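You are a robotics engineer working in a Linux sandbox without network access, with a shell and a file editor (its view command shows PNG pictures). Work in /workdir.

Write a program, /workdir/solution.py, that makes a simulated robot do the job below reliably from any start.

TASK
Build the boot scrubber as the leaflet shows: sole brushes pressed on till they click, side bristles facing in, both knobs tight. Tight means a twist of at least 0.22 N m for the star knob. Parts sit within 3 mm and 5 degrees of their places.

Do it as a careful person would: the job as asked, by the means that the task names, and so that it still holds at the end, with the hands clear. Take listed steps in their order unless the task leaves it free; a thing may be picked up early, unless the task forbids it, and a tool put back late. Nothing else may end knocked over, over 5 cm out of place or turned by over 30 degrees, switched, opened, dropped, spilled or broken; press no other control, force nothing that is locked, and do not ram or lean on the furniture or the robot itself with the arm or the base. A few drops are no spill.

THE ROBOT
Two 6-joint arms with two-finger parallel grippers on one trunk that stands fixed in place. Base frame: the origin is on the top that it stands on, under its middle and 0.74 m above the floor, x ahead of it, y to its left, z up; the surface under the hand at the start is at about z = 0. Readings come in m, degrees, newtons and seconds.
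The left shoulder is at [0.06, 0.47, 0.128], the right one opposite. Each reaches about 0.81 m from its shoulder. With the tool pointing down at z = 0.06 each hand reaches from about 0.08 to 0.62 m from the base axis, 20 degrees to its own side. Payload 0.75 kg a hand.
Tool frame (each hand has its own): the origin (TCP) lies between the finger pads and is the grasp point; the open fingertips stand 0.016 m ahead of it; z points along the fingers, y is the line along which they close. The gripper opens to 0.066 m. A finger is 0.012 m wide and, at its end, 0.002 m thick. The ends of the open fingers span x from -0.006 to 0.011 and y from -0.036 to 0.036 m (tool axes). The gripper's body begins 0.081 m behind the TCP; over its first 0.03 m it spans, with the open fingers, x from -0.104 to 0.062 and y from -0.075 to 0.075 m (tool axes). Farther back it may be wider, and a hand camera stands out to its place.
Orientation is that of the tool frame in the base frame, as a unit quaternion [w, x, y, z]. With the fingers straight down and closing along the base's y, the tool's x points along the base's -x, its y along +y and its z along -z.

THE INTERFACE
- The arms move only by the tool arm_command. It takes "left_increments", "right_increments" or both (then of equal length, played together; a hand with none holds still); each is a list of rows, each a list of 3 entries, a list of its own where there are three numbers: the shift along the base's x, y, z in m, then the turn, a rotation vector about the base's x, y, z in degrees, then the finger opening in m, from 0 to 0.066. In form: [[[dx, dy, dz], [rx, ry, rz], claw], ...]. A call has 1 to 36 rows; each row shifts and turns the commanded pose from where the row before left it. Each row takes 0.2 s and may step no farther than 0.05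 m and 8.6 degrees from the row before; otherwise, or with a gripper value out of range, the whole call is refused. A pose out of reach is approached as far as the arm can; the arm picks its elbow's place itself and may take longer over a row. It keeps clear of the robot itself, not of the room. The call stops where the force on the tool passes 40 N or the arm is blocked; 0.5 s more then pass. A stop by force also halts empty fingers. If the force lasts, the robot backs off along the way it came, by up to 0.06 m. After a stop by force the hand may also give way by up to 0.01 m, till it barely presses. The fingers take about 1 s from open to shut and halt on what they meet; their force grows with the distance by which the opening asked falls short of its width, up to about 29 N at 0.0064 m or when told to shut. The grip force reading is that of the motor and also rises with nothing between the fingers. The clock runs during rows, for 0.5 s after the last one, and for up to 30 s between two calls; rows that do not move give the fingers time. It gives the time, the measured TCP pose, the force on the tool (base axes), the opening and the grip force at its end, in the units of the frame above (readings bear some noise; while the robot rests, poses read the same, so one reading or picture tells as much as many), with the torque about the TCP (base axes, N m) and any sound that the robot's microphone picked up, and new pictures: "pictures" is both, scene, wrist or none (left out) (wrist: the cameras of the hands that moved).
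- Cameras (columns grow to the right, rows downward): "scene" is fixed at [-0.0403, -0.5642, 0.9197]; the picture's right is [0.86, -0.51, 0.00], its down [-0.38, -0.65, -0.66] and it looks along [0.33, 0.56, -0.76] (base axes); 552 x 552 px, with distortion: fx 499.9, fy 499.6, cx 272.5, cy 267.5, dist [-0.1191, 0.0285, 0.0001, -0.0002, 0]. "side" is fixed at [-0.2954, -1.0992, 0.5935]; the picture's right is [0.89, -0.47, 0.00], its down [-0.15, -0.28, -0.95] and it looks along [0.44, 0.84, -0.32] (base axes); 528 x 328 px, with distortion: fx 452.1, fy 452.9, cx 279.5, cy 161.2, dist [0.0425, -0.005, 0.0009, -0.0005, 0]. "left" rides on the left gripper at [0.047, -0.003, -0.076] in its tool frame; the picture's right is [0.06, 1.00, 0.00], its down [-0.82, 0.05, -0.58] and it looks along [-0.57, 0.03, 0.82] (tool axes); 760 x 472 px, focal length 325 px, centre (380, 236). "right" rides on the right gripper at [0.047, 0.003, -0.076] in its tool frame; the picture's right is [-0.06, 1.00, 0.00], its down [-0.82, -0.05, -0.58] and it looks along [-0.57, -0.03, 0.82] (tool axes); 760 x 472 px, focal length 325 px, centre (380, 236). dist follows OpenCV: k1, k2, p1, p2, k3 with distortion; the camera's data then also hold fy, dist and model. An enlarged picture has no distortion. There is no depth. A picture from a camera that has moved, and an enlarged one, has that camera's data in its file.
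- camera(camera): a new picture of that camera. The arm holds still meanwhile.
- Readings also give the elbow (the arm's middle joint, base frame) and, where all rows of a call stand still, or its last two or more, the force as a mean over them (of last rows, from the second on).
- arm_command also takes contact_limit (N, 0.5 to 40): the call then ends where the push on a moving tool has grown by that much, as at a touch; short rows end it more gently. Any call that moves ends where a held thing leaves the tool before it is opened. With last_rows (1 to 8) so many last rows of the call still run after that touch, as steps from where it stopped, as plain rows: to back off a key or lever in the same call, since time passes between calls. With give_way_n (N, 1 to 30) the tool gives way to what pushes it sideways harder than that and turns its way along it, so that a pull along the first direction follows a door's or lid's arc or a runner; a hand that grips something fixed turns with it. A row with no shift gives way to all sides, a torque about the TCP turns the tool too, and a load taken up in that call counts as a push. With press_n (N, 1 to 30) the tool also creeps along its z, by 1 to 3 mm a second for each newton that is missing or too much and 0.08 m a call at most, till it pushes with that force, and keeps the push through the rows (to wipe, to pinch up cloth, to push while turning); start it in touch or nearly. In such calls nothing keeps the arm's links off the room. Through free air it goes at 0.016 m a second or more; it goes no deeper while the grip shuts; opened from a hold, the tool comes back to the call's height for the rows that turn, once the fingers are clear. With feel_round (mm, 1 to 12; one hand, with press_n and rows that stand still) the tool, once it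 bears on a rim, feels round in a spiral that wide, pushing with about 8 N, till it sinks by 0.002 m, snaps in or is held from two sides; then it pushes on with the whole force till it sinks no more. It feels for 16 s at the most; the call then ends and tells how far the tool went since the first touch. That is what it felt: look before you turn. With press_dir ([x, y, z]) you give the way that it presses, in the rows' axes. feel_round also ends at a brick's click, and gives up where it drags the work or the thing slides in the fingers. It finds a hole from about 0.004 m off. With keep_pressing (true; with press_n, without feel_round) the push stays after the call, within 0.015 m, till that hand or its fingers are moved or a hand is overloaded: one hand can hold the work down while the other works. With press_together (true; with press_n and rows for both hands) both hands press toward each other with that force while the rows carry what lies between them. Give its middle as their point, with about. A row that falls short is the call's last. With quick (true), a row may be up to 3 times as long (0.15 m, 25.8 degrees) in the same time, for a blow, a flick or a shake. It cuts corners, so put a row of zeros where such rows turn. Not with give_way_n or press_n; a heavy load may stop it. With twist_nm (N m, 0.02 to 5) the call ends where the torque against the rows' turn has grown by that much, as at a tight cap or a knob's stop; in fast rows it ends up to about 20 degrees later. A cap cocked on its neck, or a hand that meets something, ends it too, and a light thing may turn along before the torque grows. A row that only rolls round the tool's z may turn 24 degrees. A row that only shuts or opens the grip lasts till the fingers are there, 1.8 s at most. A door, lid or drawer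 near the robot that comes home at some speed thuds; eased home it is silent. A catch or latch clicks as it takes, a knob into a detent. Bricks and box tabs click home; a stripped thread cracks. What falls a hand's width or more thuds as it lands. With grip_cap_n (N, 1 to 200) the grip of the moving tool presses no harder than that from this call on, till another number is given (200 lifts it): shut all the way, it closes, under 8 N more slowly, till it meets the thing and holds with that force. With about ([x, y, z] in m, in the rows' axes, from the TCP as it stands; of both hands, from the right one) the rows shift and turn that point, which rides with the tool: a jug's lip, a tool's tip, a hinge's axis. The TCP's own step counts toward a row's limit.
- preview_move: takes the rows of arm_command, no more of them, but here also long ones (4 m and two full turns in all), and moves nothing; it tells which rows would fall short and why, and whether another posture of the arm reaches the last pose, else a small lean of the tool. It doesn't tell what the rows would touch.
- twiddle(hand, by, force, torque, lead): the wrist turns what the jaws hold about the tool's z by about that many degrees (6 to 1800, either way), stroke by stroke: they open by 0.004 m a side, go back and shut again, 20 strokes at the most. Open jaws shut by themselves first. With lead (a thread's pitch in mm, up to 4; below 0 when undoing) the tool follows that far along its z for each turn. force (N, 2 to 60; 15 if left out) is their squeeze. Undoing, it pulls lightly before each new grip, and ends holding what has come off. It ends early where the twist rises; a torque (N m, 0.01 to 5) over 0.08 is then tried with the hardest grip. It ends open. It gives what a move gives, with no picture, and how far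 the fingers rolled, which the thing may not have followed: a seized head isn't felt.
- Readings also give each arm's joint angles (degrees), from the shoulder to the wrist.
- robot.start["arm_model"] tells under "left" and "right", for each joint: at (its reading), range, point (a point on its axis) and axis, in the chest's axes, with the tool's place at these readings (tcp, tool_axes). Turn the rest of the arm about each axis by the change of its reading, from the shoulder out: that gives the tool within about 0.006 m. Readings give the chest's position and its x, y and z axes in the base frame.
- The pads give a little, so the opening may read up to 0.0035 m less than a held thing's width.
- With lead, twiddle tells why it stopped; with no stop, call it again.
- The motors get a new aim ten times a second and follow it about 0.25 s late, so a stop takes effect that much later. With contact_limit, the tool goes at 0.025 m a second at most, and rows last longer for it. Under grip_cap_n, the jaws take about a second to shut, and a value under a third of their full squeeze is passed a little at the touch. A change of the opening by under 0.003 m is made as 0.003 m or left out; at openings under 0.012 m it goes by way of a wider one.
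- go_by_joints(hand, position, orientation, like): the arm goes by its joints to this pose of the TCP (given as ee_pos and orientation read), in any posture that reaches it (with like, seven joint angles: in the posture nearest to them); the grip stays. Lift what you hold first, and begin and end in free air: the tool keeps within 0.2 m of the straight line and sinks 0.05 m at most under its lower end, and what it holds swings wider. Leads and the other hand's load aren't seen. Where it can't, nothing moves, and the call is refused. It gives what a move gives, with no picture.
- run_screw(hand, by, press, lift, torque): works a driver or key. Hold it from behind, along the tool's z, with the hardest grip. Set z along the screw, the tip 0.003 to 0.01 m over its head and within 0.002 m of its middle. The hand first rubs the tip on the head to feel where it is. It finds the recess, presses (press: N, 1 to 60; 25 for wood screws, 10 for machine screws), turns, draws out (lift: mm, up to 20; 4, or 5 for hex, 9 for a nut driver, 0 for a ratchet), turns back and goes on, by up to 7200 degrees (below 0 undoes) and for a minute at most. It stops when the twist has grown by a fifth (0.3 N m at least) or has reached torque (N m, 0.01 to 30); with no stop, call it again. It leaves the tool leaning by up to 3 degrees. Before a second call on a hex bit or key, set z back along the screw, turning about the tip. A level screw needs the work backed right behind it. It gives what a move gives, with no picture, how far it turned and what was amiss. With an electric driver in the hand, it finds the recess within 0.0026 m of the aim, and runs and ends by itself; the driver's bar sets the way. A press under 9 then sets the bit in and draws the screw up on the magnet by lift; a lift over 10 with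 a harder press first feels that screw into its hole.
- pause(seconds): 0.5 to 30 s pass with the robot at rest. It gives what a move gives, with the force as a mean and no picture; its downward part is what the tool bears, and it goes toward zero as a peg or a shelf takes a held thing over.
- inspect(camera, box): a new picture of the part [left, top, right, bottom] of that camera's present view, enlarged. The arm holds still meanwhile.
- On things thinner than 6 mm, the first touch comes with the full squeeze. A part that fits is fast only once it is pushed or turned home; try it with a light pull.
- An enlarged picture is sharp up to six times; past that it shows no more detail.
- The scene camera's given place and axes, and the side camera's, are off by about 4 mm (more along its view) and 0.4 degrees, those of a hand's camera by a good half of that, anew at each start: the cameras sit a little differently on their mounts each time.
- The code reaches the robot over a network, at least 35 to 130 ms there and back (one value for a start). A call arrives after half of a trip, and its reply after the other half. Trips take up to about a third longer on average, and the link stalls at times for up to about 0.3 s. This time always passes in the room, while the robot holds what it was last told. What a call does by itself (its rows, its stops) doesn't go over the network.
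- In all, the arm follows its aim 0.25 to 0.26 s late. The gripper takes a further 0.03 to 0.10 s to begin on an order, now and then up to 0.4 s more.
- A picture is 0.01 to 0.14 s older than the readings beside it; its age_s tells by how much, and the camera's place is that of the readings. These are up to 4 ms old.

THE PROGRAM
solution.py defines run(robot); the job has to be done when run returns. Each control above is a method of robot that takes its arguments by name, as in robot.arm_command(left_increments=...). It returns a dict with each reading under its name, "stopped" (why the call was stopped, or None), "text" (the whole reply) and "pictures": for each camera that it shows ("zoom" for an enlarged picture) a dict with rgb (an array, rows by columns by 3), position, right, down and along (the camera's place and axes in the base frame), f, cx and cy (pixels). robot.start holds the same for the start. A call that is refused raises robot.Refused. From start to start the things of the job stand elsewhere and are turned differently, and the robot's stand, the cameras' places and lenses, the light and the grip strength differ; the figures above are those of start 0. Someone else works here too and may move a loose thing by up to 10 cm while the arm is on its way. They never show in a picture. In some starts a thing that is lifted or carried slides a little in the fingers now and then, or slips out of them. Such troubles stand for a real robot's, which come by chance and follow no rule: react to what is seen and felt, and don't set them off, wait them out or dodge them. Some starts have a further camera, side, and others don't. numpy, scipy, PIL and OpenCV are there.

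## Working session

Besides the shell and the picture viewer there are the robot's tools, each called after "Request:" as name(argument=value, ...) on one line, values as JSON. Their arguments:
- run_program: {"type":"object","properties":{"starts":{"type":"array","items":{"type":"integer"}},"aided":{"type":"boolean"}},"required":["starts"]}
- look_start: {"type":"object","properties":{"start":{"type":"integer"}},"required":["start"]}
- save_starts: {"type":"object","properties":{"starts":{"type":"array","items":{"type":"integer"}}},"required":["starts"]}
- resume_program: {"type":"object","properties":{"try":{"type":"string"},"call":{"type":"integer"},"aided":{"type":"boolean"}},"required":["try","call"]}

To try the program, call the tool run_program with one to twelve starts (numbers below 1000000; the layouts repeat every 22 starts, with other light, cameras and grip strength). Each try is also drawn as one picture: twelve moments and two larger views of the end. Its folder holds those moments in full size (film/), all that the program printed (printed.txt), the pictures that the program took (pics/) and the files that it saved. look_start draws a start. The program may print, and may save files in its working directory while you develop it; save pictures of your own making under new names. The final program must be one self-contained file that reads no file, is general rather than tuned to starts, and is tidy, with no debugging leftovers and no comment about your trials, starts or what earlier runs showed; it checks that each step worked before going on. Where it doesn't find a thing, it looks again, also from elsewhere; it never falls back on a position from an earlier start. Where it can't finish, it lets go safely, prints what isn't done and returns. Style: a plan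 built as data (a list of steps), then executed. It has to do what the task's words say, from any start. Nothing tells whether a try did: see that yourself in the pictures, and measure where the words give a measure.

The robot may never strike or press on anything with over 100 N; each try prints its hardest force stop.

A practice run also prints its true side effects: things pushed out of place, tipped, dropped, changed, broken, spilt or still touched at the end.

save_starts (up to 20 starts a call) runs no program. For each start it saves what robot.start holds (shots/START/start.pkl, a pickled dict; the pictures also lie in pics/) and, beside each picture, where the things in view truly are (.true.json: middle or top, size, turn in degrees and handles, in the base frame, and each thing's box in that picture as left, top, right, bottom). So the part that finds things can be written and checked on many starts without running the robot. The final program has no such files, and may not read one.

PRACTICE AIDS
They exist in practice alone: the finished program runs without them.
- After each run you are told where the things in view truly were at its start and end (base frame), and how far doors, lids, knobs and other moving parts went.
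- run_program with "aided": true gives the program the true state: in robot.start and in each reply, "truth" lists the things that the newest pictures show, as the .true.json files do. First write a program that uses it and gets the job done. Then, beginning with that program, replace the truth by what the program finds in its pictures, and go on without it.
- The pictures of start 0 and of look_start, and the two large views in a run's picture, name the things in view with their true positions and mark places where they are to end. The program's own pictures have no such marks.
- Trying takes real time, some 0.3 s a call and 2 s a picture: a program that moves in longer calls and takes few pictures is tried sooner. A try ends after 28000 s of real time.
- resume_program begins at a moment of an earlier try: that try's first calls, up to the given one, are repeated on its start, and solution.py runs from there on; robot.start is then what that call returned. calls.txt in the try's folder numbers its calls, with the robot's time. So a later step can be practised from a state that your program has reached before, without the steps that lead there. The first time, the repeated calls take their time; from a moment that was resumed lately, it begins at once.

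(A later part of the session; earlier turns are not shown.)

```bash
cd /workdir; ls runs; cat runs/006*/printed.txt | sed 's/  */ /g'
```

```text
003_start2
004_start2
005_start2
006_start15
006_start17
006_start23
006_start3
006_start7
006_start9
left -50 75 [-0.19 -0.25 -0.42 -0.51 0.15 0.13] None
left 0 80 [-0.05 -0.28 -0. 0.29 -0.04 -0.5 ] None
left 50 80 [-0.32 -1.47 0.83 0.55 -0.88 -0.9 ] None
left 90 82 [-0.55 -0.41 0.8 2.29 -1.15 -1.79] None
left -20 88 [ 0.88 -1.16 1.71 -2.2 -2.22 0.19] None
left -90 78 [ 0.57 -2.45 2.09 -0.37 -2.12 1.02] None
left -140 75 [ 1.33 -0.62 0.88 -2.4 -1.08 1.45] None
left -200 80 [ 0.56 -0.75 1.33 -1.36 -1.85 1.45] None
skip left -110 88
skip left -60 50
left -30 55 [-0.68 0.03 0.26 0.38 -0.53 -0.53] None
left -90 55 [ 0.89 -0.49 0.39 -1.98 -1.07 0.93] None
0 0 [1.5 0. 1.9] [ 0.37 -0.74 -0.41] [-0.21 -0.07 0.46 0.83 -0.35 0.11]
0 1 [2.7 1.3 1.6] [ 0.1 -0.06 0.51] [ 0.35 -0.04 0.37 0.1 -0.38 -0.17]
0 2 [-1.5 -0.7 1.7] [ 0.06 0.1 -0.26] [-0.19 -0.01 0.33 -0.06 -0.43 0.07]
0 3 [ 5.2 2.7 -2. ] [ 0.27 -0.68 0.41] [ 0.44 -0.02 -0.36 0.73 0.48 -0.06]
0 4 [-1.3 -1. -0.1] [-0.06 -0.1 -0.26] [-0.24 0.02 -0.05 0.06 0.13 0.01]
0 5 [ 1. -0.2 0.3] [-0.11 -0.2 -0.1 ] [0.05 0.01 0.04 0.12 0.14 0.14]
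1 0 [-0.9 1.2 -0.1] [0.07 0.36 0.1 ] [ 0.1 0.12 -0.2 -0.27 -0.17 0.04]
1 1 [-0.1 0.1 -0.5] [ 0.24 -0.27 -0.51] [-0.17 -0.03 -0.05 0.36 0.01 0.3 ]
1 2 [ 2.8 -0.2 -0.6] [-0.36 0.07 0.51] [ 0.42 -0.14 0.09 -0.25 0.32 -0.06]
1 3 [ 1.3 -0.1 -0.8] [ 0.28 -0.43 -0.26] [-0.09 -0.18 0.11 0.52 0.04 0.1 ]
1 4 [ 2.2 0.7 -0.9] [-0.14 0.21 0.41] [ 0.42 -0.12 -0.01 -0.26 0.13 0.04]
1 5 [ 0.5 0.1 -1. ] [ 0.34 -0.33 -0.16] [-0.15 -0.14 0.02 0.46 0. -0.05]
2 0 [1.7 0.8 1.4] [0.02 0.26 0.25] [ 0.36 -0.08 0.39 -0.21 -0.45 0.15]
2 1 [ 0.9 0.5 -0.6] [ 0.14 -0.21 -0.1 ] [ 0.02 -0.03 -0.07 0.26 0.09 0.07]
2 2 [-2.1 -1.5 0.6] [-0.21 -0.14 0.16] [-0.37 0.15 -0.09 0.01 0.2 -0.52]
2 3 [1.7 0.8 0. ] [-0.4 0.23 0.16] [ 0.46 0.11 -0.16 -0.41 0.27 0.37]
2 4 [ 0.9 0.2 -0. ] [ 0.03 -0.41 -0.26] [-0.06 0.07 -0.1 0.37 0.22 0.13]
2 5 [1.1 2.3 0. ] [-0.03 0.41 0.77] [ 0.48 0.14 -0.2 -0.37 -0.13 -0.23]
3 0 [-0.6 1.3 1. ] [ 0.32 -0.58 -0.26] [-0.3 0.32 -0.25 0.68 -0.05 -0.16]
3 1 [2.2 0.6 1. ] [-0.06 -0.1 0.25] [ 0.28 -0.02 0.22 0.06 -0.1 0.01]
3 2 [-2.4 -1.6 0.5] [-0.14 0.21 -0.41] [-0.28 -0. 0.1 -0.26 -0.09 0.18]
3 3 [ 3.2 2.4 -1.2] [ 0.3 -0.17 0.41] [ 0.41 -0.08 -0.13 0.31 0.04 -0.06]
3 4 [-2.2 -2.1 -1.4] [-0.3 0.17 -0.26] [-0.27 -0.06 -0.18 -0.31 0.41 0.04]
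3 5 [3.6 0.6 0.9] [ 0.01 -0.67 -0.1 ] [ 0.19 -0. 0.18 0.59 0.16 0.19]
4 0 [-3. -2.5 1. ] [-0.1 0.06 -0.26] [-0.48 -0.05 0.26 -0.1 -0.16 -0.21]
4 1 [3. 1.1 0.2] [ 0.22 -0.53 -0.1 ] [ 0.16 -0.06 0.11 0.58 0.02 0.16]
4 2 [-3.1 -1.7 -1.2] [-0.08 0.31 -0.1 ] [-0.34 -0.07 -0.13 -0.32 0.12 -0.18]
4 3 [ 3.8 2.7 -0.8] [ 0.3 -0.17 -0. ] [ 0.5 -0.07 -0.06 0.31 -0.04 0.45]
4 4 [-2.4 -1.2 0.6] [ 0.16 0.04 -0.1 ] [-0.39 -0.05 0.18 0.04 -0.29 -0.3 ]
4 5 [-0.1 0.2 -1.1] [-0.04 0.16 0.1 ] [ 0.08 -0.02 -0.18 -0.16 0.16 0.01]
right 65 50 [-0.14 -0.12 -1.33 0.46 0.14 -0.03] None
right 30 55 [-0.42 -1.19 0.46 0.93 -0.35 -0.23] None
right 100 55 [ 0.52 -1.35 -0.27 -1.13 0.37 0.18] None
right 70 65 [-0.69 0.18 0.46 1.54 -0.29 -0.21] None
skip right 0 60
skip right 130 60
skip right 60 35
skip right 80 42
real 48.99742889404297 88.4
left -50 75 [-0.43 -0.39 -0.96 -0.76 0.28 -0.35] None
left 0 80 [ 0.05 -0.38 -0.6 0.04 0.2 -0.12] None
left 50 80 [-0.17 -1.31 0.77 0.57 -0.89 -0.51] None
left 90 82 [-0.45 -0.13 0.32 1.86 -0.6 -1.05] None
left -20 88 [ 0.81 -0.96 1.42 -2.14 -2.03 -0.28] None
left -90 78 [ 0.82 -1.88 1.75 -0.87 -1.73 1.05] None
left -140 75 [ 1.23 -0.66 0.86 -1.19 -1.11 1.44] None
left -200 80 [ 0.53 -0.75 1.08 -1.23 -1.39 1.29] None
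skip left -110 88
skip left -60 50
left -30 55 [-0.13 0.15 -0.18 -0.15 0.01 -0.4 ] None
left -90 55 [ 0.81 -0.34 0.71 -1.53 -1.15 0.47] None
0 0 [ 1.5 -0.3 -0. ] [ 0.31 -0.84 -0.67] [-0.26 -0.09 0.12 0.89 0.13 0.29]
0 1 [ 2.6 1.1 -0.9] [0.21 0.14 0.67] [ 0.39 -0.27 0.2 -0.01 -0.19 -0.27]
0 2 [-1.7 -0.6 -1.3] [ 0.21 0.14 -0.26] [-0.24 -0.14 -0.05 -0.01 -0.06 0.02]
0 3 [2. 1.2 0.1] [0.06 0.1 0.41] [ 0.35 -0.06 0.1 -0.06 -0.14 -0.06]
0 4 [1.1 0.8 0.4] [ 0.42 -0.64 -0.26] [-0.18 0.01 0.06 0.77 -0.11 -0.02]
0 5 [2.3 1.5 0.7] [-0.06 -0.1 0.25] [ 0.35 0.11 -0.02 0.06 0.01 0.09]
1 0 [2.6 0.1 3.1] [-0.63 -0.17 0.25] [ 0.39 0.25 0.23 -0.19 0.13 0.17]
1 1 [0.7 0.5 0.6] [ 0.27 -0.68 -0.41] [-0.23 0.12 -0.05 0.73 0.06 0.09]
1 2 [ 1.3 0.7 -0.1] [0. 0. 0.41] [ 0.2 -0.02 0.01 0. 0.01 -0.21]
1 3 [-1.8 -1.7 -0. ] [ 0. 0. -0.26] [-0.33 -0.1 0.14 0. -0.04 -0.07]
1 4 [ 0.4 0.8 -0.9] [ 0.16 0.04 -0. ] [ 0.08 -0.04 -0.12 0.05 0. 0.08]
1 5 [-2.2 -1.6 0.4] [ 0. 0. -0.1] [-0.37 -0.03 0.12 0. -0.09 -0.27]
2 0 [ 2.2 0.8 -0.4] [0.06 0.1 0.16] [ 0.35 -0.17 0.15 -0.05 -0.08 0.21]
2 1 [0.1 0.7 0.4] [ 0.32 -0.58 -0.41] [-0.27 0.14 -0.11 0.68 0. 0.02]
2 2 [1.4 0.5 1.1] [-0.21 -0.14 0.25] [ 0.2 0.15 0.01 0.01 0.1 -0.05]
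2 3 [-1.8 -1.4 1.3] [-0.26 0.02 -0.41] [-0.25 0.13 0.07 -0.15 0.01 0.19]
2 4 [ 2.5 3.2 -1.2] [ 0.6 -0.34 0.25] [ 0.24 0.01 -0.24 0.62 -0.09 -0.13]
2 5 [-2.5 -0.7 -0.7] [ 0.26 -0.02 -0.41] [-0.43 -0.03 -0.1 0.15 -0.08 -0.04]
3 0 [ 1.7 0.2 -0.6] [-0.24 0.27 0.16] [ 0.4 -0.12 0.05 -0.36 0.13 0.31]
3 1 [ 0.6 -0.8 -0. ] [ 0.03 -0.41 -0.26] [-0.17 -0.06 0.08 0.37 0.18 0.02]
3 2 [ 0.9 1.3 -1.4] [0.21 0.14 0.41] [ 0.21 -0.1 -0.14 -0.01 -0.02 -0.2 ]
3 3 [-2.5 -1. 0. ] [ 0.02 0.26 -0.26] [-0.27 -0.01 0.01 -0.21 -0.15 0.02]
3 4 [4.4 2.2 0.6] [ 0.13 -0.47 -0. ] [0.47 0.02 0.08 0.47 0.04 0.38]
3 5 [-1.3 -1.1 0.5] [-0.24 0.27 -0. ] [-0.06 0.01 0.08 -0.36 -0.03 0. ]
4 0 [-0.6 1.2 1. ] [ 0.18 -0.37 -0.1 ] [-0.19 0.31 -0.23 0.42 -0.04 -0.16]
4 1 [ 1.2 1.3 -0.2] [0.02 0.26 0.41] [ 0.34 -0.02 -0.02 -0.21 -0.12 -0.03]
4 2 [ 0.1 -0.7 -0.7] [ 0.48 -0.54 -0.57] [-0.39 -0.23 0.17 0.73 -0.07 0.05]
4 3 [ 2.1 -0.1 -0.6] [0. 0. 0.1] [ 0.24 -0.25 0.22 0. 0.02 0.15]
4 4 [-2.8 -1.4 -2.1] [ 0.07 0.36 -0. ] [-0.31 -0.18 -0.16 -0.27 0.09 -0.26]
4 5 [ 3.5 2.7 -0.3] [ 0.28 -0.43 -0. ] [ 0.37 0.06 -0.15 0.52 0.07 0.28]
right 65 50 [-0.35 -0.14 -1.19 0.55 0.5 -0.47] None
right 30 55 [-0.73 -1.13 1.16 1.65 -0.39 -0.4 ] None
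right 100 55 [ 0.22 -1.66 0.88 -1.21 -0.69 -0.27] None
right 70 65 [-0.72 -0.17 1.46 1.09 -0.78 0.03] None
skip right 0 60
skip right 130 60
skip right 60 35
skip right 80 42
real 48.311229944229126 87.5
left -50 75 [-0.36 0.34 -1.04 -0.86 0.36 -0.2 ] None
left 0 80 [-0.02 -0.64 0.48 0.2 0.02 -0.12] None
left 50 80 [-0.51 -1.95 1.65 1.21 -1.4 -1.01] None
left 90 82 [-0.73 -0.22 0.15 2.35 -0.46 -1.66] None
left -20 88 [ 1.02 -1.66 3.45 -2.37 -3.4 0.02] None
left -90 78 [-0.02 -2.65 1.33 0.07 -1.5 -0.02] None
left -140 75 [ 1.44 -0.86 0.51 -2.17 -1.48 0.75] None
left -200 80 [ 1.22 -1.1 2.53 -2.49 -2.39 2.11] None
skip left -110 88
skip left -60 50
left -30 55 [-0.26 -1.82 3.67 0.14 -5.34 1.25] None
left -90 55 [ 0.81 -0.26 0.83 -1.73 -1.62 0.23] None
0 0 [ 3.8 -0.7 -2. ] [ 0.31 -0.84 -0.1 ] [-0.04 -0.43 0.25 0.87 0.4 -0.03]
0 1 [-0.9 -0.9 -3.5] [ 0.63 0.17 -0.1 ] [-0.26 -0.55 0.13 0.22 -0.2 -0.18]
0 2 [ 2. 2. -3.3] [0.68 0.27 0.41] [ 0.29 -0.47 0.05 0.17 -0.3 -0.14]
0 3 [-2.2 -1.1 -1.2] [ 0.13 0.45 -0.41] [-0.18 -0.21 0.08 -0.3 -0.23 0.26]
0 4 [4.8 2.1 1.4] [-0.05 -0.77 0.25] [0.39 0.16 0.04 0.61 0.28 0.08]
0 5 [-1.3 -0.6 0.7] [-0.26 0.02 -0. ] [-0.11 0.2 -0.17 -0.16 0.16 -0.1 ]
1 0 [5. 2.5 5.4] [-0.3 -0.75 -0. ] [ 0.52 0.41 0.43 0.43 -0.15 0.48]
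1 1 [-1. -1.8 2. ] [-0.26 0.02 -0. ] [-0.17 0. 0.38 -0.16 -0.18 -0.15]
1 2 [ 3.9 2.8 -2. ] [ 0.18 -0.37 0.1 ] [ 0.43 0. -0.39 0.41 0.46 0.29]
1 3 [-1.2 -0.6 -0.9] [-0.14 0.21 -0. ] [-0.06 0.02 -0.2 -0.26 0.17 -0.03]
1 4 [5.2 2.9 1.9] [ 0.14 -0.21 0.57] [ 0.64 -0.1 0.51 0.26 -0.4 0.05]
1 5 [-0.5 -1.2 1.9] [-0.3 0.17 0.1 ] [-0. 0. 0.36 -0.31 -0.22 -0.07]
2 0 [ 3.2 4. -4. ] [ 0.51 -0.03 0.1 ] [ 0.51 -0.14 -0.58 0.33 0.32 0.36]
2 1 [-1.1 -0.2 -1.7] [0.02 0.26 0.1 ] [-0.04 -0.07 -0.23 -0.2 0.14 -0.11]
2 2 [ 1.4 0.7 -0.5] [ 0.44 -0.39 -0.16] [-0.06 -0.15 0.12 0.58 -0.09 0.01]
2 3 [1.8 2.3 0. ] [0.06 0.1 0.41] [ 0.4 0.08 -0.11 -0.05 -0.07 -0. ]
2 4 [-1.3 -0.8 0. ] [-0.24 0.27 -0.16] [-0.04 0.05 -0.07 -0.37 0.05 0.18]
2 5 [0.4 0.4 0.1] [ 0.08 -0.31 -0.26] [-0.07 0.1 -0.12 0.31 0.14 0.14]
3 0 [1.5 2. 2.8] [-0.55 0.19 0.41] [ 0.55 0.44 -0.09 -0.49 -0.02 0.21]
3 1 [1.5 0.7 2.1] [ 0.23 -0.53 0.25] [-0.04 0.09 0.28 0.56 -0.24 -0.38]
3 2 [-1.3 -0.4 0.8] [0.02 0.26 0.1 ] [-0.08 -0. 0.15 -0.2 -0.32 -0.15]
3 3 [ 4.4 3.1 -0.3] [ 0.24 -0.27 0.1 ] [ 0.55 -0.06 0.03 0.37 0. 0.4 ]
3 4 [-1. -1.4 -0.7] [-0.24 0.27 0.1 ] [-0.05 -0.1 0.01 -0.37 0.12 -0.09]
3 5 [ 4. 2.7 -0.6] [ 0.14 -0.21 0.1 ] [ 0.53 -0.05 -0.04 0.26 0.11 0.39]
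4 0 [ 0.7 -2.2 1.6] [-0.31 -0.08 0.1 ] [-0.04 -0.17 0.56 -0.12 -0.08 -0.12]
4 1 [ 1.5 -0.2 -1.4] [ 0.13 -0.47 -0.51] [-0.07 -0.12 -0.09 0.46 0.39 0.38]
4 2 [3.4 0.9 0.4] [-0.26 0.02 0.67] [ 0.51 -0.11 0.23 -0.17 0.07 -0.13]
4 3 [ 1.4 1. -0.4] [ 0.34 -0.33 -0.41] [ 0.01 -0.07 0.02 0.47 -0.03 0.36]
4 4 [-0.5 0. -0.7] [-0.04 0.16 0.1 ] [ 0.02 -0. -0.13 -0.15 0.08 -0.06]
4 5 [ 0.9 -0. 1. ] [ 0.23 -0.53 -0.26] [-0.16 0.01 0.17 0.56 -0.06 0.01]
right 65 50 [-0.38 -0.06 -1.21 0.55 0.4 -0.45] None
right 30 55 [-0.72 -1.3 1.59 1.56 -0.81 -0.28] None
right 100 55 [ 0.27 -1.99 0.67 -1.25 -0.03 0.11] None
right 70 65 [-0.69 -0.13 1.96 1.16 -1.16 -0.25] None
skip right 0 60
skip right 130 60
skip right 60 35
skip right 80 42
real 48.059492349624634 85.4
left -50 75 [-0.14 0.05 -1.1 -0.5 0.5 -0.08] None
left 0 80 [-0.47 -0.54 0.89 0.89 -0.52 -0.74] None
left 50 80 [-0.34 -1.66 1.9 1.04 -1.45 -1.15] None
left 90 82 [-0.58 -0.2 0.51 2.14 -0.72 -1.71] None
left -20 88 [ 0.92 -1.17 1.84 -2.09 -2.32 -0. ] None
left -90 78 [ 0.45 -2.1 1.61 -0.58 -1.59 0.65] None
left -140 75 [ 0.91 -0.6 0.79 -1.91 -1.08 0.87] None
left -200 80 [ 1.16 -0.95 1.5 -1.69 -1.8 2.09] None
skip left -110 88
skip left -60 50
left -30 55 [ 0.07 0.12 0.09 -0.53 -0.14 0.22] None
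left -90 55 [ 0.61 -0.49 0.83 -1.55 -1.45 0.32] None
0 0 [ 2.4 -1.4 1.3] [ 0.24 -1.2 -0.41] [-0.36 -0.16 0.47 1.16 0.1 -0.08]
0 1 [ 1.1 -0.1 1.5] [ 0.1 -0.06 -0. ] [ 0.07 -0.13 0.47 0.1 -0.4 0.06]
0 2 [-1.6 -0.9 0.7] [ 0.26 -0.02 0.1 ] [-0.32 -0.12 0.3 0.14 -0.4 -0.43]
0 3 [ 0. 0.1 -1. ] [-0.08 0.31 0.1 ] [ 0.15 -0.07 -0.1 -0.31 0.07 0.09]
0 4 [-0.5 -0.4 -0.9] [ 0.28 -0.43 -0.1 ] [-0.33 -0.05 -0.1 0.52 0.13 -0.29]
0 5 [ 0. -0.3 -0.5] [-0.1 0.06 -0.1 ] [ 0.03 -0.02 -0.06 -0.1 0.14 0.14]
1 0 [1.3 2.4 0.4] [-0.03 -0.51 -0.1 ] [ 0.12 0.47 -0.61 0.42 0.43 0.17]
1 1 [-3.1 -2.6 -0.6] [-0.31 -0.08 -0.1 ] [-0.49 0.09 -0.24 -0.09 0.46 -0.38]
1 2 [ 2.3 0.4 -0.4] [ 0.45 -0.13 -0.1 ] [ 0.12 -0.4 0.5 0.36 -0.42 0.18]
1 3 [-2.5 -2.6 -0.1] [ 0.17 0.3 -0.1 ] [-0.39 -0.38 0.53 -0.16 -0.45 -0.27]
1 4 [ 2.2 0.5 -2.2] [ 0.4 -0.23 -0.1 ] [ 0.09 -0.35 0.08 0.41 0.06 0.14]
1 5 [-3.1 -1.4 -1. ] [ 0.21 0.14 -0.1 ] [-0.45 -0.11 -0.03 -0.01 -0.11 -0.34]
2 0 [-0.9 0.2 1. ] [-0.14 0.21 -0.1 ] [ 0.03 0.16 -0.03 -0.26 -0.13 0.18]
2 1 [ 2.8 2.4 -0.2] [ 0.32 -0.58 0.25] [ 0.19 0.12 -0.2 0.68 0.13 -0.19]
2 2 [-2.1 -2.4 3.4] [-0.45 0.13 -0.26] [-0.26 0.15 0.46 -0.36 -0.29 0.06]
2 3 [2. 0.3 1.6] [ 0.01 -0.67 0.25] [-0.02 0.13 0.13 0.58 0.09 -0.38]
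2 4 [-0.1 0.2 1.1] [0. 0. 0.25] [ 0. 0.08 0.11 0. -0.18 -0.25]
2 5 [-0.3 1.1 0.3] [-0.08 0.31 -0.26] [ 0.2 0.15 -0.15 -0.31 -0.1 0.51]
3 0 [ 1.9 1.6 -0.1] [ 0.14 -0.21 0.1 ] [ 0.22 0.05 -0.09 0.26 0.04 0.08]
3 1 [-1.9 -2.4 0.4] [-0.21 -0.14 -0.26] [-0.41 -0.01 0.09 0. 0.18 -0.15]
3 2 [-0.4 0.2 -0.6] [ 0.02 0.26 -0.16] [ 0.07 -0.05 -0.05 -0.21 -0.05 0.26]
3 3 [-0.1 -1. 0. ] [ 0.14 -0.21 -0.26] [-0.21 -0.15 0.21 0.26 -0.06 0. ]
3 4 [ 0.2 -0.8 -0.9] [-0.04 0.16 0.25] [ 0.04 -0.21 0.12 -0.16 0.04 -0.19]
3 5 [ 2.3 1.5 -1.5] [ 0.24 -0.27 -0.26] [ 0.21 -0.08 -0.18 0.36 0.21 0.4 ]
4 0 [-3.1 -1.2 0.2] [-0.21 -0.14 -0.26] [-0.46 0.3 -0.38 0.01 0.33 -0.2 ]
4 1 [-0. -0.9 0.5] [-0.21 -0.14 -0.26] [-0.07 0.04 0.04 0. 0.18 0.19]
4 2 [ 0.8 -0.6 0.5] [-0.26 0.02 -0. ] [ 0.12 -0.02 0.13 -0.15 0.1 0.15]
4 3 [-0.4 0.4 -0.4] [ 0.6 -0.34 -0.41] [-0.31 -0.12 0.08 0.62 -0.28 -0. ]
4 4 [ 0.1 0.9 -0.7] [0.23 0.4 0.67] [ 0.18 -0.16 0.08 -0.21 -0.33 -0.45]
4 5 [ 0.8 0.3 -0.8] [ 0.3 -0.17 -0.51] [-0.03 -0.16 0.07 0.31 -0.07 0.43]
right 65 50 [-0.2 -0.6 -0.03 0.56 0.1 -0.31] None
right 30 55 [-0.49 -1. -0.18 0.9 -0.05 -0.26] None
right 100 55 [ 0.52 -1.51 -0.19 -1.1 -0.16 0.34] None
right 70 65 [-0.52 -0.59 1.99 1.26 -0.99 0.01] None
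skip right 0 60
skip right 130 60
skip right 60 35
skip right 80 42
real 50.48744249343872 87.1
left -50 75 [-0.14 -0.12 0.06 -0.43 0.42 -0.07] None
left 0 80 [-0.19 -0.73 0.18 0.34 0. -0.63] None
left 50 80 [-0.1 -0.99 -0.11 0.25 -0.27 -0.6 ] None
left 90 82 [-0.99 -0.25 0.48 1.74 -0.84 -1.52] None
left -20 88 [ 0.59 -1.29 1.89 -1.64 -2.18 0.24] None
left -90 78 [ 0.19 -2.4 1.99 -0.56 -1.94 0.56] None
left -140 75 [ 1.16 -0.29 0.35 -0.97 -0.76 1.36] None
left -200 80 [ 0.85 -0.58 1.04 -1.33 -1.42 1.64] None
skip left -110 88
skip left -60 50
left -30 55 [-0.08 0.07 0.05 -0.5 0.13 0.13] None
left -90 55 [ 0.64 -0.46 0.66 -1.51 -1.09 0.96] None
0 0 [ 0.4 0.1 -1.6] [ 0.23 -0.53 -0. ] [-0.22 -0.06 -0.23 0.58 0.28 -0.31]
0 1 [0.6 0. 1.7] [-0.08 0.31 0.25] [ 0.24 -0.03 0.36 -0.32 -0.38 0.03]
0 2 [-0.2 -0.2 0.2] [ 0.08 -0.31 -0.26] [-0.19 0.01 0.02 0.32 0.01 0.02]
0 3 [ 0.5 -0.1 -0.6] [-0.3 0.17 0.16] [ 0.19 0.07 -0.21 -0.28 0.35 0.08]
0 4 [-0. -0.2 -0.5] [ 0.18 -0.37 0.16] [-0.21 -0.07 -0. 0.42 0.04 -0.43]
0 5 [-0. -0.1 1.4] [-0.14 0.21 0.25] [ 0.12 0.05 0.2 -0.25 -0.2 -0.1 ]
1 0 [ 2.4 1.5 -0.4] [ 0.5 -0.29 0.25] [ 0.17 -0.16 0.14 0.47 -0.32 -0.16]
1 1 [-2.9 -2. -0.7] [-0.24 0.27 -0.41] [-0.31 -0.08 -0.03 -0.35 0.22 0.16]
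1 2 [ 1.8 1.6 -3.1] [ 0.34 -0.33 0.25] [ 0.11 -0.07 -0.5 0.44 0.39 -0.22]
1 3 [-3.7 -0.6 -1. ] [ 0.17 0.3 -0.26] [-0.41 -0.04 -0.14 -0.21 -0.1 -0.12]
1 4 [ 2.3 1.2 -0.2] [-0.02 -0.26 -0.26] [ 0.25 0.1 -0.18 0.23 0.2 0.47]
1 5 [-2.4 -1.9 0.1] [-0.3 0.17 -0.26] [-0.28 -0.01 0.03 -0.28 0.18 0.02]
2 0 [3.2 1.5 0.3] [ 0.24 -0.27 0.25] [ 0.34 -0.05 0.12 0.35 -0.18 0.02]
2 1 [-2.8 -1.1 -0.1] [-0.2 0.11 -0.26] [-0.35 0.1 -0.16 -0.19 0.19 -0.05]
2 2 [2.5 1.2 0.9] [ 0.13 -0.47 -0.16] [ 0.16 0.1 0.04 0.49 -0.07 0.22]
2 3 [-2.2 -2.3 1.1] [-0.55 0.19 -0.26] [-0.23 0.09 0.09 -0.4 0.25 0.11]
2 4 [ 1.2 2.4 -2.2] [ 0.44 -0.39 0.16] [ 0.03 0.07 -0.53 0.54 0.21 -0.23]
2 5 [-0.8 1. -1.1] [0.17 0.3 0.25] [ 0.06 0.01 -0.23 -0.21 -0.06 -0.16]
3 0 [3. 0.6 1.2] [ 0.34 -0.33 -0.16] [ 0.21 -0.2 0.49 0.45 -0.47 0.29]
3 1 [-2.3 -2.2 1.3] [-0.08 0.31 -0.26] [-0.27 -0.19 0.5 -0.33 -0.36 0.04]
3 2 [ 2.2 0.9 -1.3] [ 0.34 -0.33 0.1 ] [ 0.12 -0.18 -0.02 0.45 0.02 -0.06]
3 3 [-2.3 -0.7 -0.6] [-0.2 0.11 -0.51] [-0.26 0.12 -0.27 -0.19 0.29 0.3 ]
3 4 [2.9 1.9 0. ] [ 0.13 -0.47 0.1 ] [ 0.26 0.15 -0.2 0.49 0.13 0.06]
3 5 [-2. -1.7 1.1] [-0.1 0.06 0.1 ] [-0.32 -0.05 0.29 -0.09 -0.16 -0.4 ]
4 0 [3.3 1.7 1.5] [-0.07 -0.36 0.1 ] [ 0.39 0.23 -0.01 0.3 -0. 0.24]
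4 1 [-1.3 -0.8 0.8] [-0.24 0.27 0.1 ] [-0.04 0.06 0.07 -0.35 -0.02 -0.08]
4 2 [-0.2 -0.2 -1.1] [ 0.38 -0.49 -0.67] [-0.34 -0.16 -0.01 0.61 0.01 0.21]
4 3 [-0.7 1.2 -2.4] [ 0.23 0.4 -0. ] [ 0.11 -0.07 -0.37 -0.28 0.07 0.17]
4 4 [-0.4 0.4 -1. ] [ 0.2 -0.11 0.1 ] [-0.12 -0.03 -0.16 0.19 0.05 -0.26]
4 5 [ 0.4 -0.7 0.7] [-0.26 0.02 0.16] [ 0.07 0.02 0.1 -0.12 0.1 -0.06]
right 65 50 [-0.41 -0.89 0. 0.23 0.01 -0.26] None
right 30 55 [-0.6 -0.86 -0.32 0.93 0.02 -0.18] None
right 100 55 [ 0.45 -1.34 -0.03 -1.14 -0.18 0.49] None
right 70 65 [-0.79 0.32 0.09 1.31 0. -0.32] None
skip right 0 60
right 130 60 [ 0.6 -1.02 1.9 -1.6 -1.48 -0.15] None
skip right 60 35
skip right 80 42
real 52.042898654937744 93.0
left -50 75 [-0.39 -0.37 -0.21 -0.34 0.22 -0.32] None
left 0 80 [-0.28 -0.69 0.39 0.55 -0.16 -0.53] None
left 50 80 [-0.18 -1.24 0.34 0.26 -0.67 -1.07] None
left 90 82 [-1.05 -0.4 0.65 1.88 -0.79 -1.21] None
left -20 88 [ 0.85 -1.02 1.74 -2.07 -2.3 0.39] None
left -90 78 [ 0.73 -2.29 1.86 -0.84 -1.89 1.45] None
left -140 75 [ 1.24 -0.56 0.76 -1.19 -1.04 1.1 ] None
left -200 80 [ 0.96 -0.67 1.06 -1.74 -1.57 1.93] None
skip left -110 88
skip left -60 50
left -30 55 [-0.25 0.24 -0.2 0.17 0.06 0.46] None
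skip left -90 55
0 0 [-1.2 0.4 -0.5] [-0.43 1.31 0.67] [ 0.55 0.08 -0.21 -1.39 0.03 0.1 ]
0 1 [ 0.7 -0.8 0.1] [0.02 0.26 0.1 ] [ 0.16 -0.26 0.37 -0.23 -0.22 0.1 ]
0 2 [ 0.3 -1. 0.2] [0.07 0.36 0.25] [ 0.13 -0.32 0.48 -0.3 -0.36 -0.07]
0 3 [-0.2 0.8 -3.6] [ 0.53 0.23 -0.41] [ 0.02 -0.33 -0.25 -0.01 0.01 0.43]
0 4 [ 0.2 -1.2 -0.6] [ 0.18 -0.37 0.1 ] [-0.24 -0.26 0.24 0.42 -0.01 -0.4 ]
0 5 [-0.3 1.1 -0.3] [-0.28 0.43 0.1 ] [ 0.27 0.27 -0.42 -0.51 0.25 0.25]
1 0 [2. 2.5 3.8] [-0.74 -0.37 0.1 ] [ 0.39 0.94 -0.54 0.03 0.43 0.28]
1 1 [ 0.6 -1.7 0. ] [-0.07 -0.36 -0. ] [-0.16 -0.2 0.28 0.3 0.13 -0.21]
1 2 [ 0. -0.8 -0.7] [-0.03 0.41 0.25] [ 0.15 -0.25 0.21 -0.39 -0.1 -0.04]
1 3 [-0.9 -0.1 -1.3] [ 0.26 -0.02 -0.67] [-0.18 -0.14 -0.06 0.12 -0.03 0.47]
1 4 [ 0.3 -0.3 -0.5] [-0.23 0.53 0.67] [ 0.3 -0.09 0.03 -0.58 0.06 -0.27]
1 5 [-0.5 -0.8 0.7] [ 0.14 -0.21 -0.51] [-0.23 -0.11 0.28 0.26 -0.22 0.24]
2 0 [-0.8 0.1 -0.2] [-0.32 0.58 0.41] [ 0.24 0.11 -0.18 -0.68 0.14 -0.03]
2 1 [-0.7 -0. 0.6] [-0.02 -0.26 -0. ] [-0.22 0.15 -0.08 0.23 0.04 -0.26]
2 2 [-0.4 -0.4 2.1] [-0.44 0.39 -0. ] [ 0.2 0.2 0.15 -0.54 -0.1 0.31]
2 3 [-0.8 0.3 0. ] [-0.06 -0.1 -0. ] [-0.13 0.17 -0.22 0.07 0.14 -0.14]
2 4 [ 0.4 -0.5 0.8] [-0.38 0.49 0.1 ] [ 0.34 0.02 0.13 -0.61 0. 0.36]
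2 5 [-0.8 -0.3 -0.1] [ 0.24 -0.27 -0.26] [-0.31 -0.07 0.07 0.35 -0.11 -0.12]
3 0 [ 0.1 -0.1 0.3] [-0.32 0.58 0.25] [ 0.35 0.02 0.02 -0.68 0.01 0.24]
3 1 [ 0.3 -0.4 0.2] [ 0.04 -0.16 -0.26] [-0.07 -0.07 0.13 0.16 -0.03 0.16]
3 2 [ 0.1 0.6 -1.1] [0.03 0.51 0.77] [ 0.29 -0.1 -0.09 -0.47 -0.05 -0.38]
3 3 [ 0.5 -0.8 1.6] [ 0.08 -0.31 -0.26] [-0.15 -0.08 0.42 0.33 -0.29 0.05]
3 4 [-0.1 0.3 -0.5] [-0.13 0.47 0.25] [ 0.25 -0.01 -0.09 -0.49 0.02 0.1 ]
3 5 [-0.5 -0.7 0.3] [-0.06 -0.1 -0. ] [-0.15 -0.01 0.07 0.07 0.03 -0.16]
4 0 [-2.2 -0.9 1.6] [-0.64 0.5 0.1 ] [ 0.02 0.32 -0.11 -0.73 0.17 0.06]
4 1 [ 0.9 0.1 -0.2] [ 0.18 -0.37 0.16] [-0.09 -0.07 0.05 0.42 -0. -0.32]
4 2 [-0.4 0.7 0. ] [-0.05 0.82 0.51] [ 0.39 -0.03 0.04 -0.79 -0.29 0.03]
4 3 [-0.5 0.5 -0.4] [ 0.27 0.24 -0.16] [ 0.02 -0.12 0.07 -0.11 -0.3 0.2 ]
4 4 [-0.1 0.2 -0.4] [ 0.1 -0.06 -0.1 ] [-0.05 -0.02 -0.06 0.09 0. 0.03]
4 5 [-2.2 -1.9 0.2] [-0.44 0.39 0.25] [-0.14 0.01 0.03 -0.54 0.21 -0.28]
right 65 50 [-0.4 -0.28 -0.5 0.8 0.02 -0.53] None
right 30 55 [-0.88 -0.58 -0.32 1.31 -0.27 -0.61] None
right 100 55 [ 0.4 -1.27 0.17 -1.24 -0.48 0.14] None
right 70 65 [-0.75 0.01 0.97 1.42 -0.65 -0.5 ] None
skip right 0 60
right 130 60 [ 0.61 -0.99 2.32 -2.32 -1.78 -0.4 ] None
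skip right 60 35
skip right 80 42
real 47.8475341796875 86.0
```

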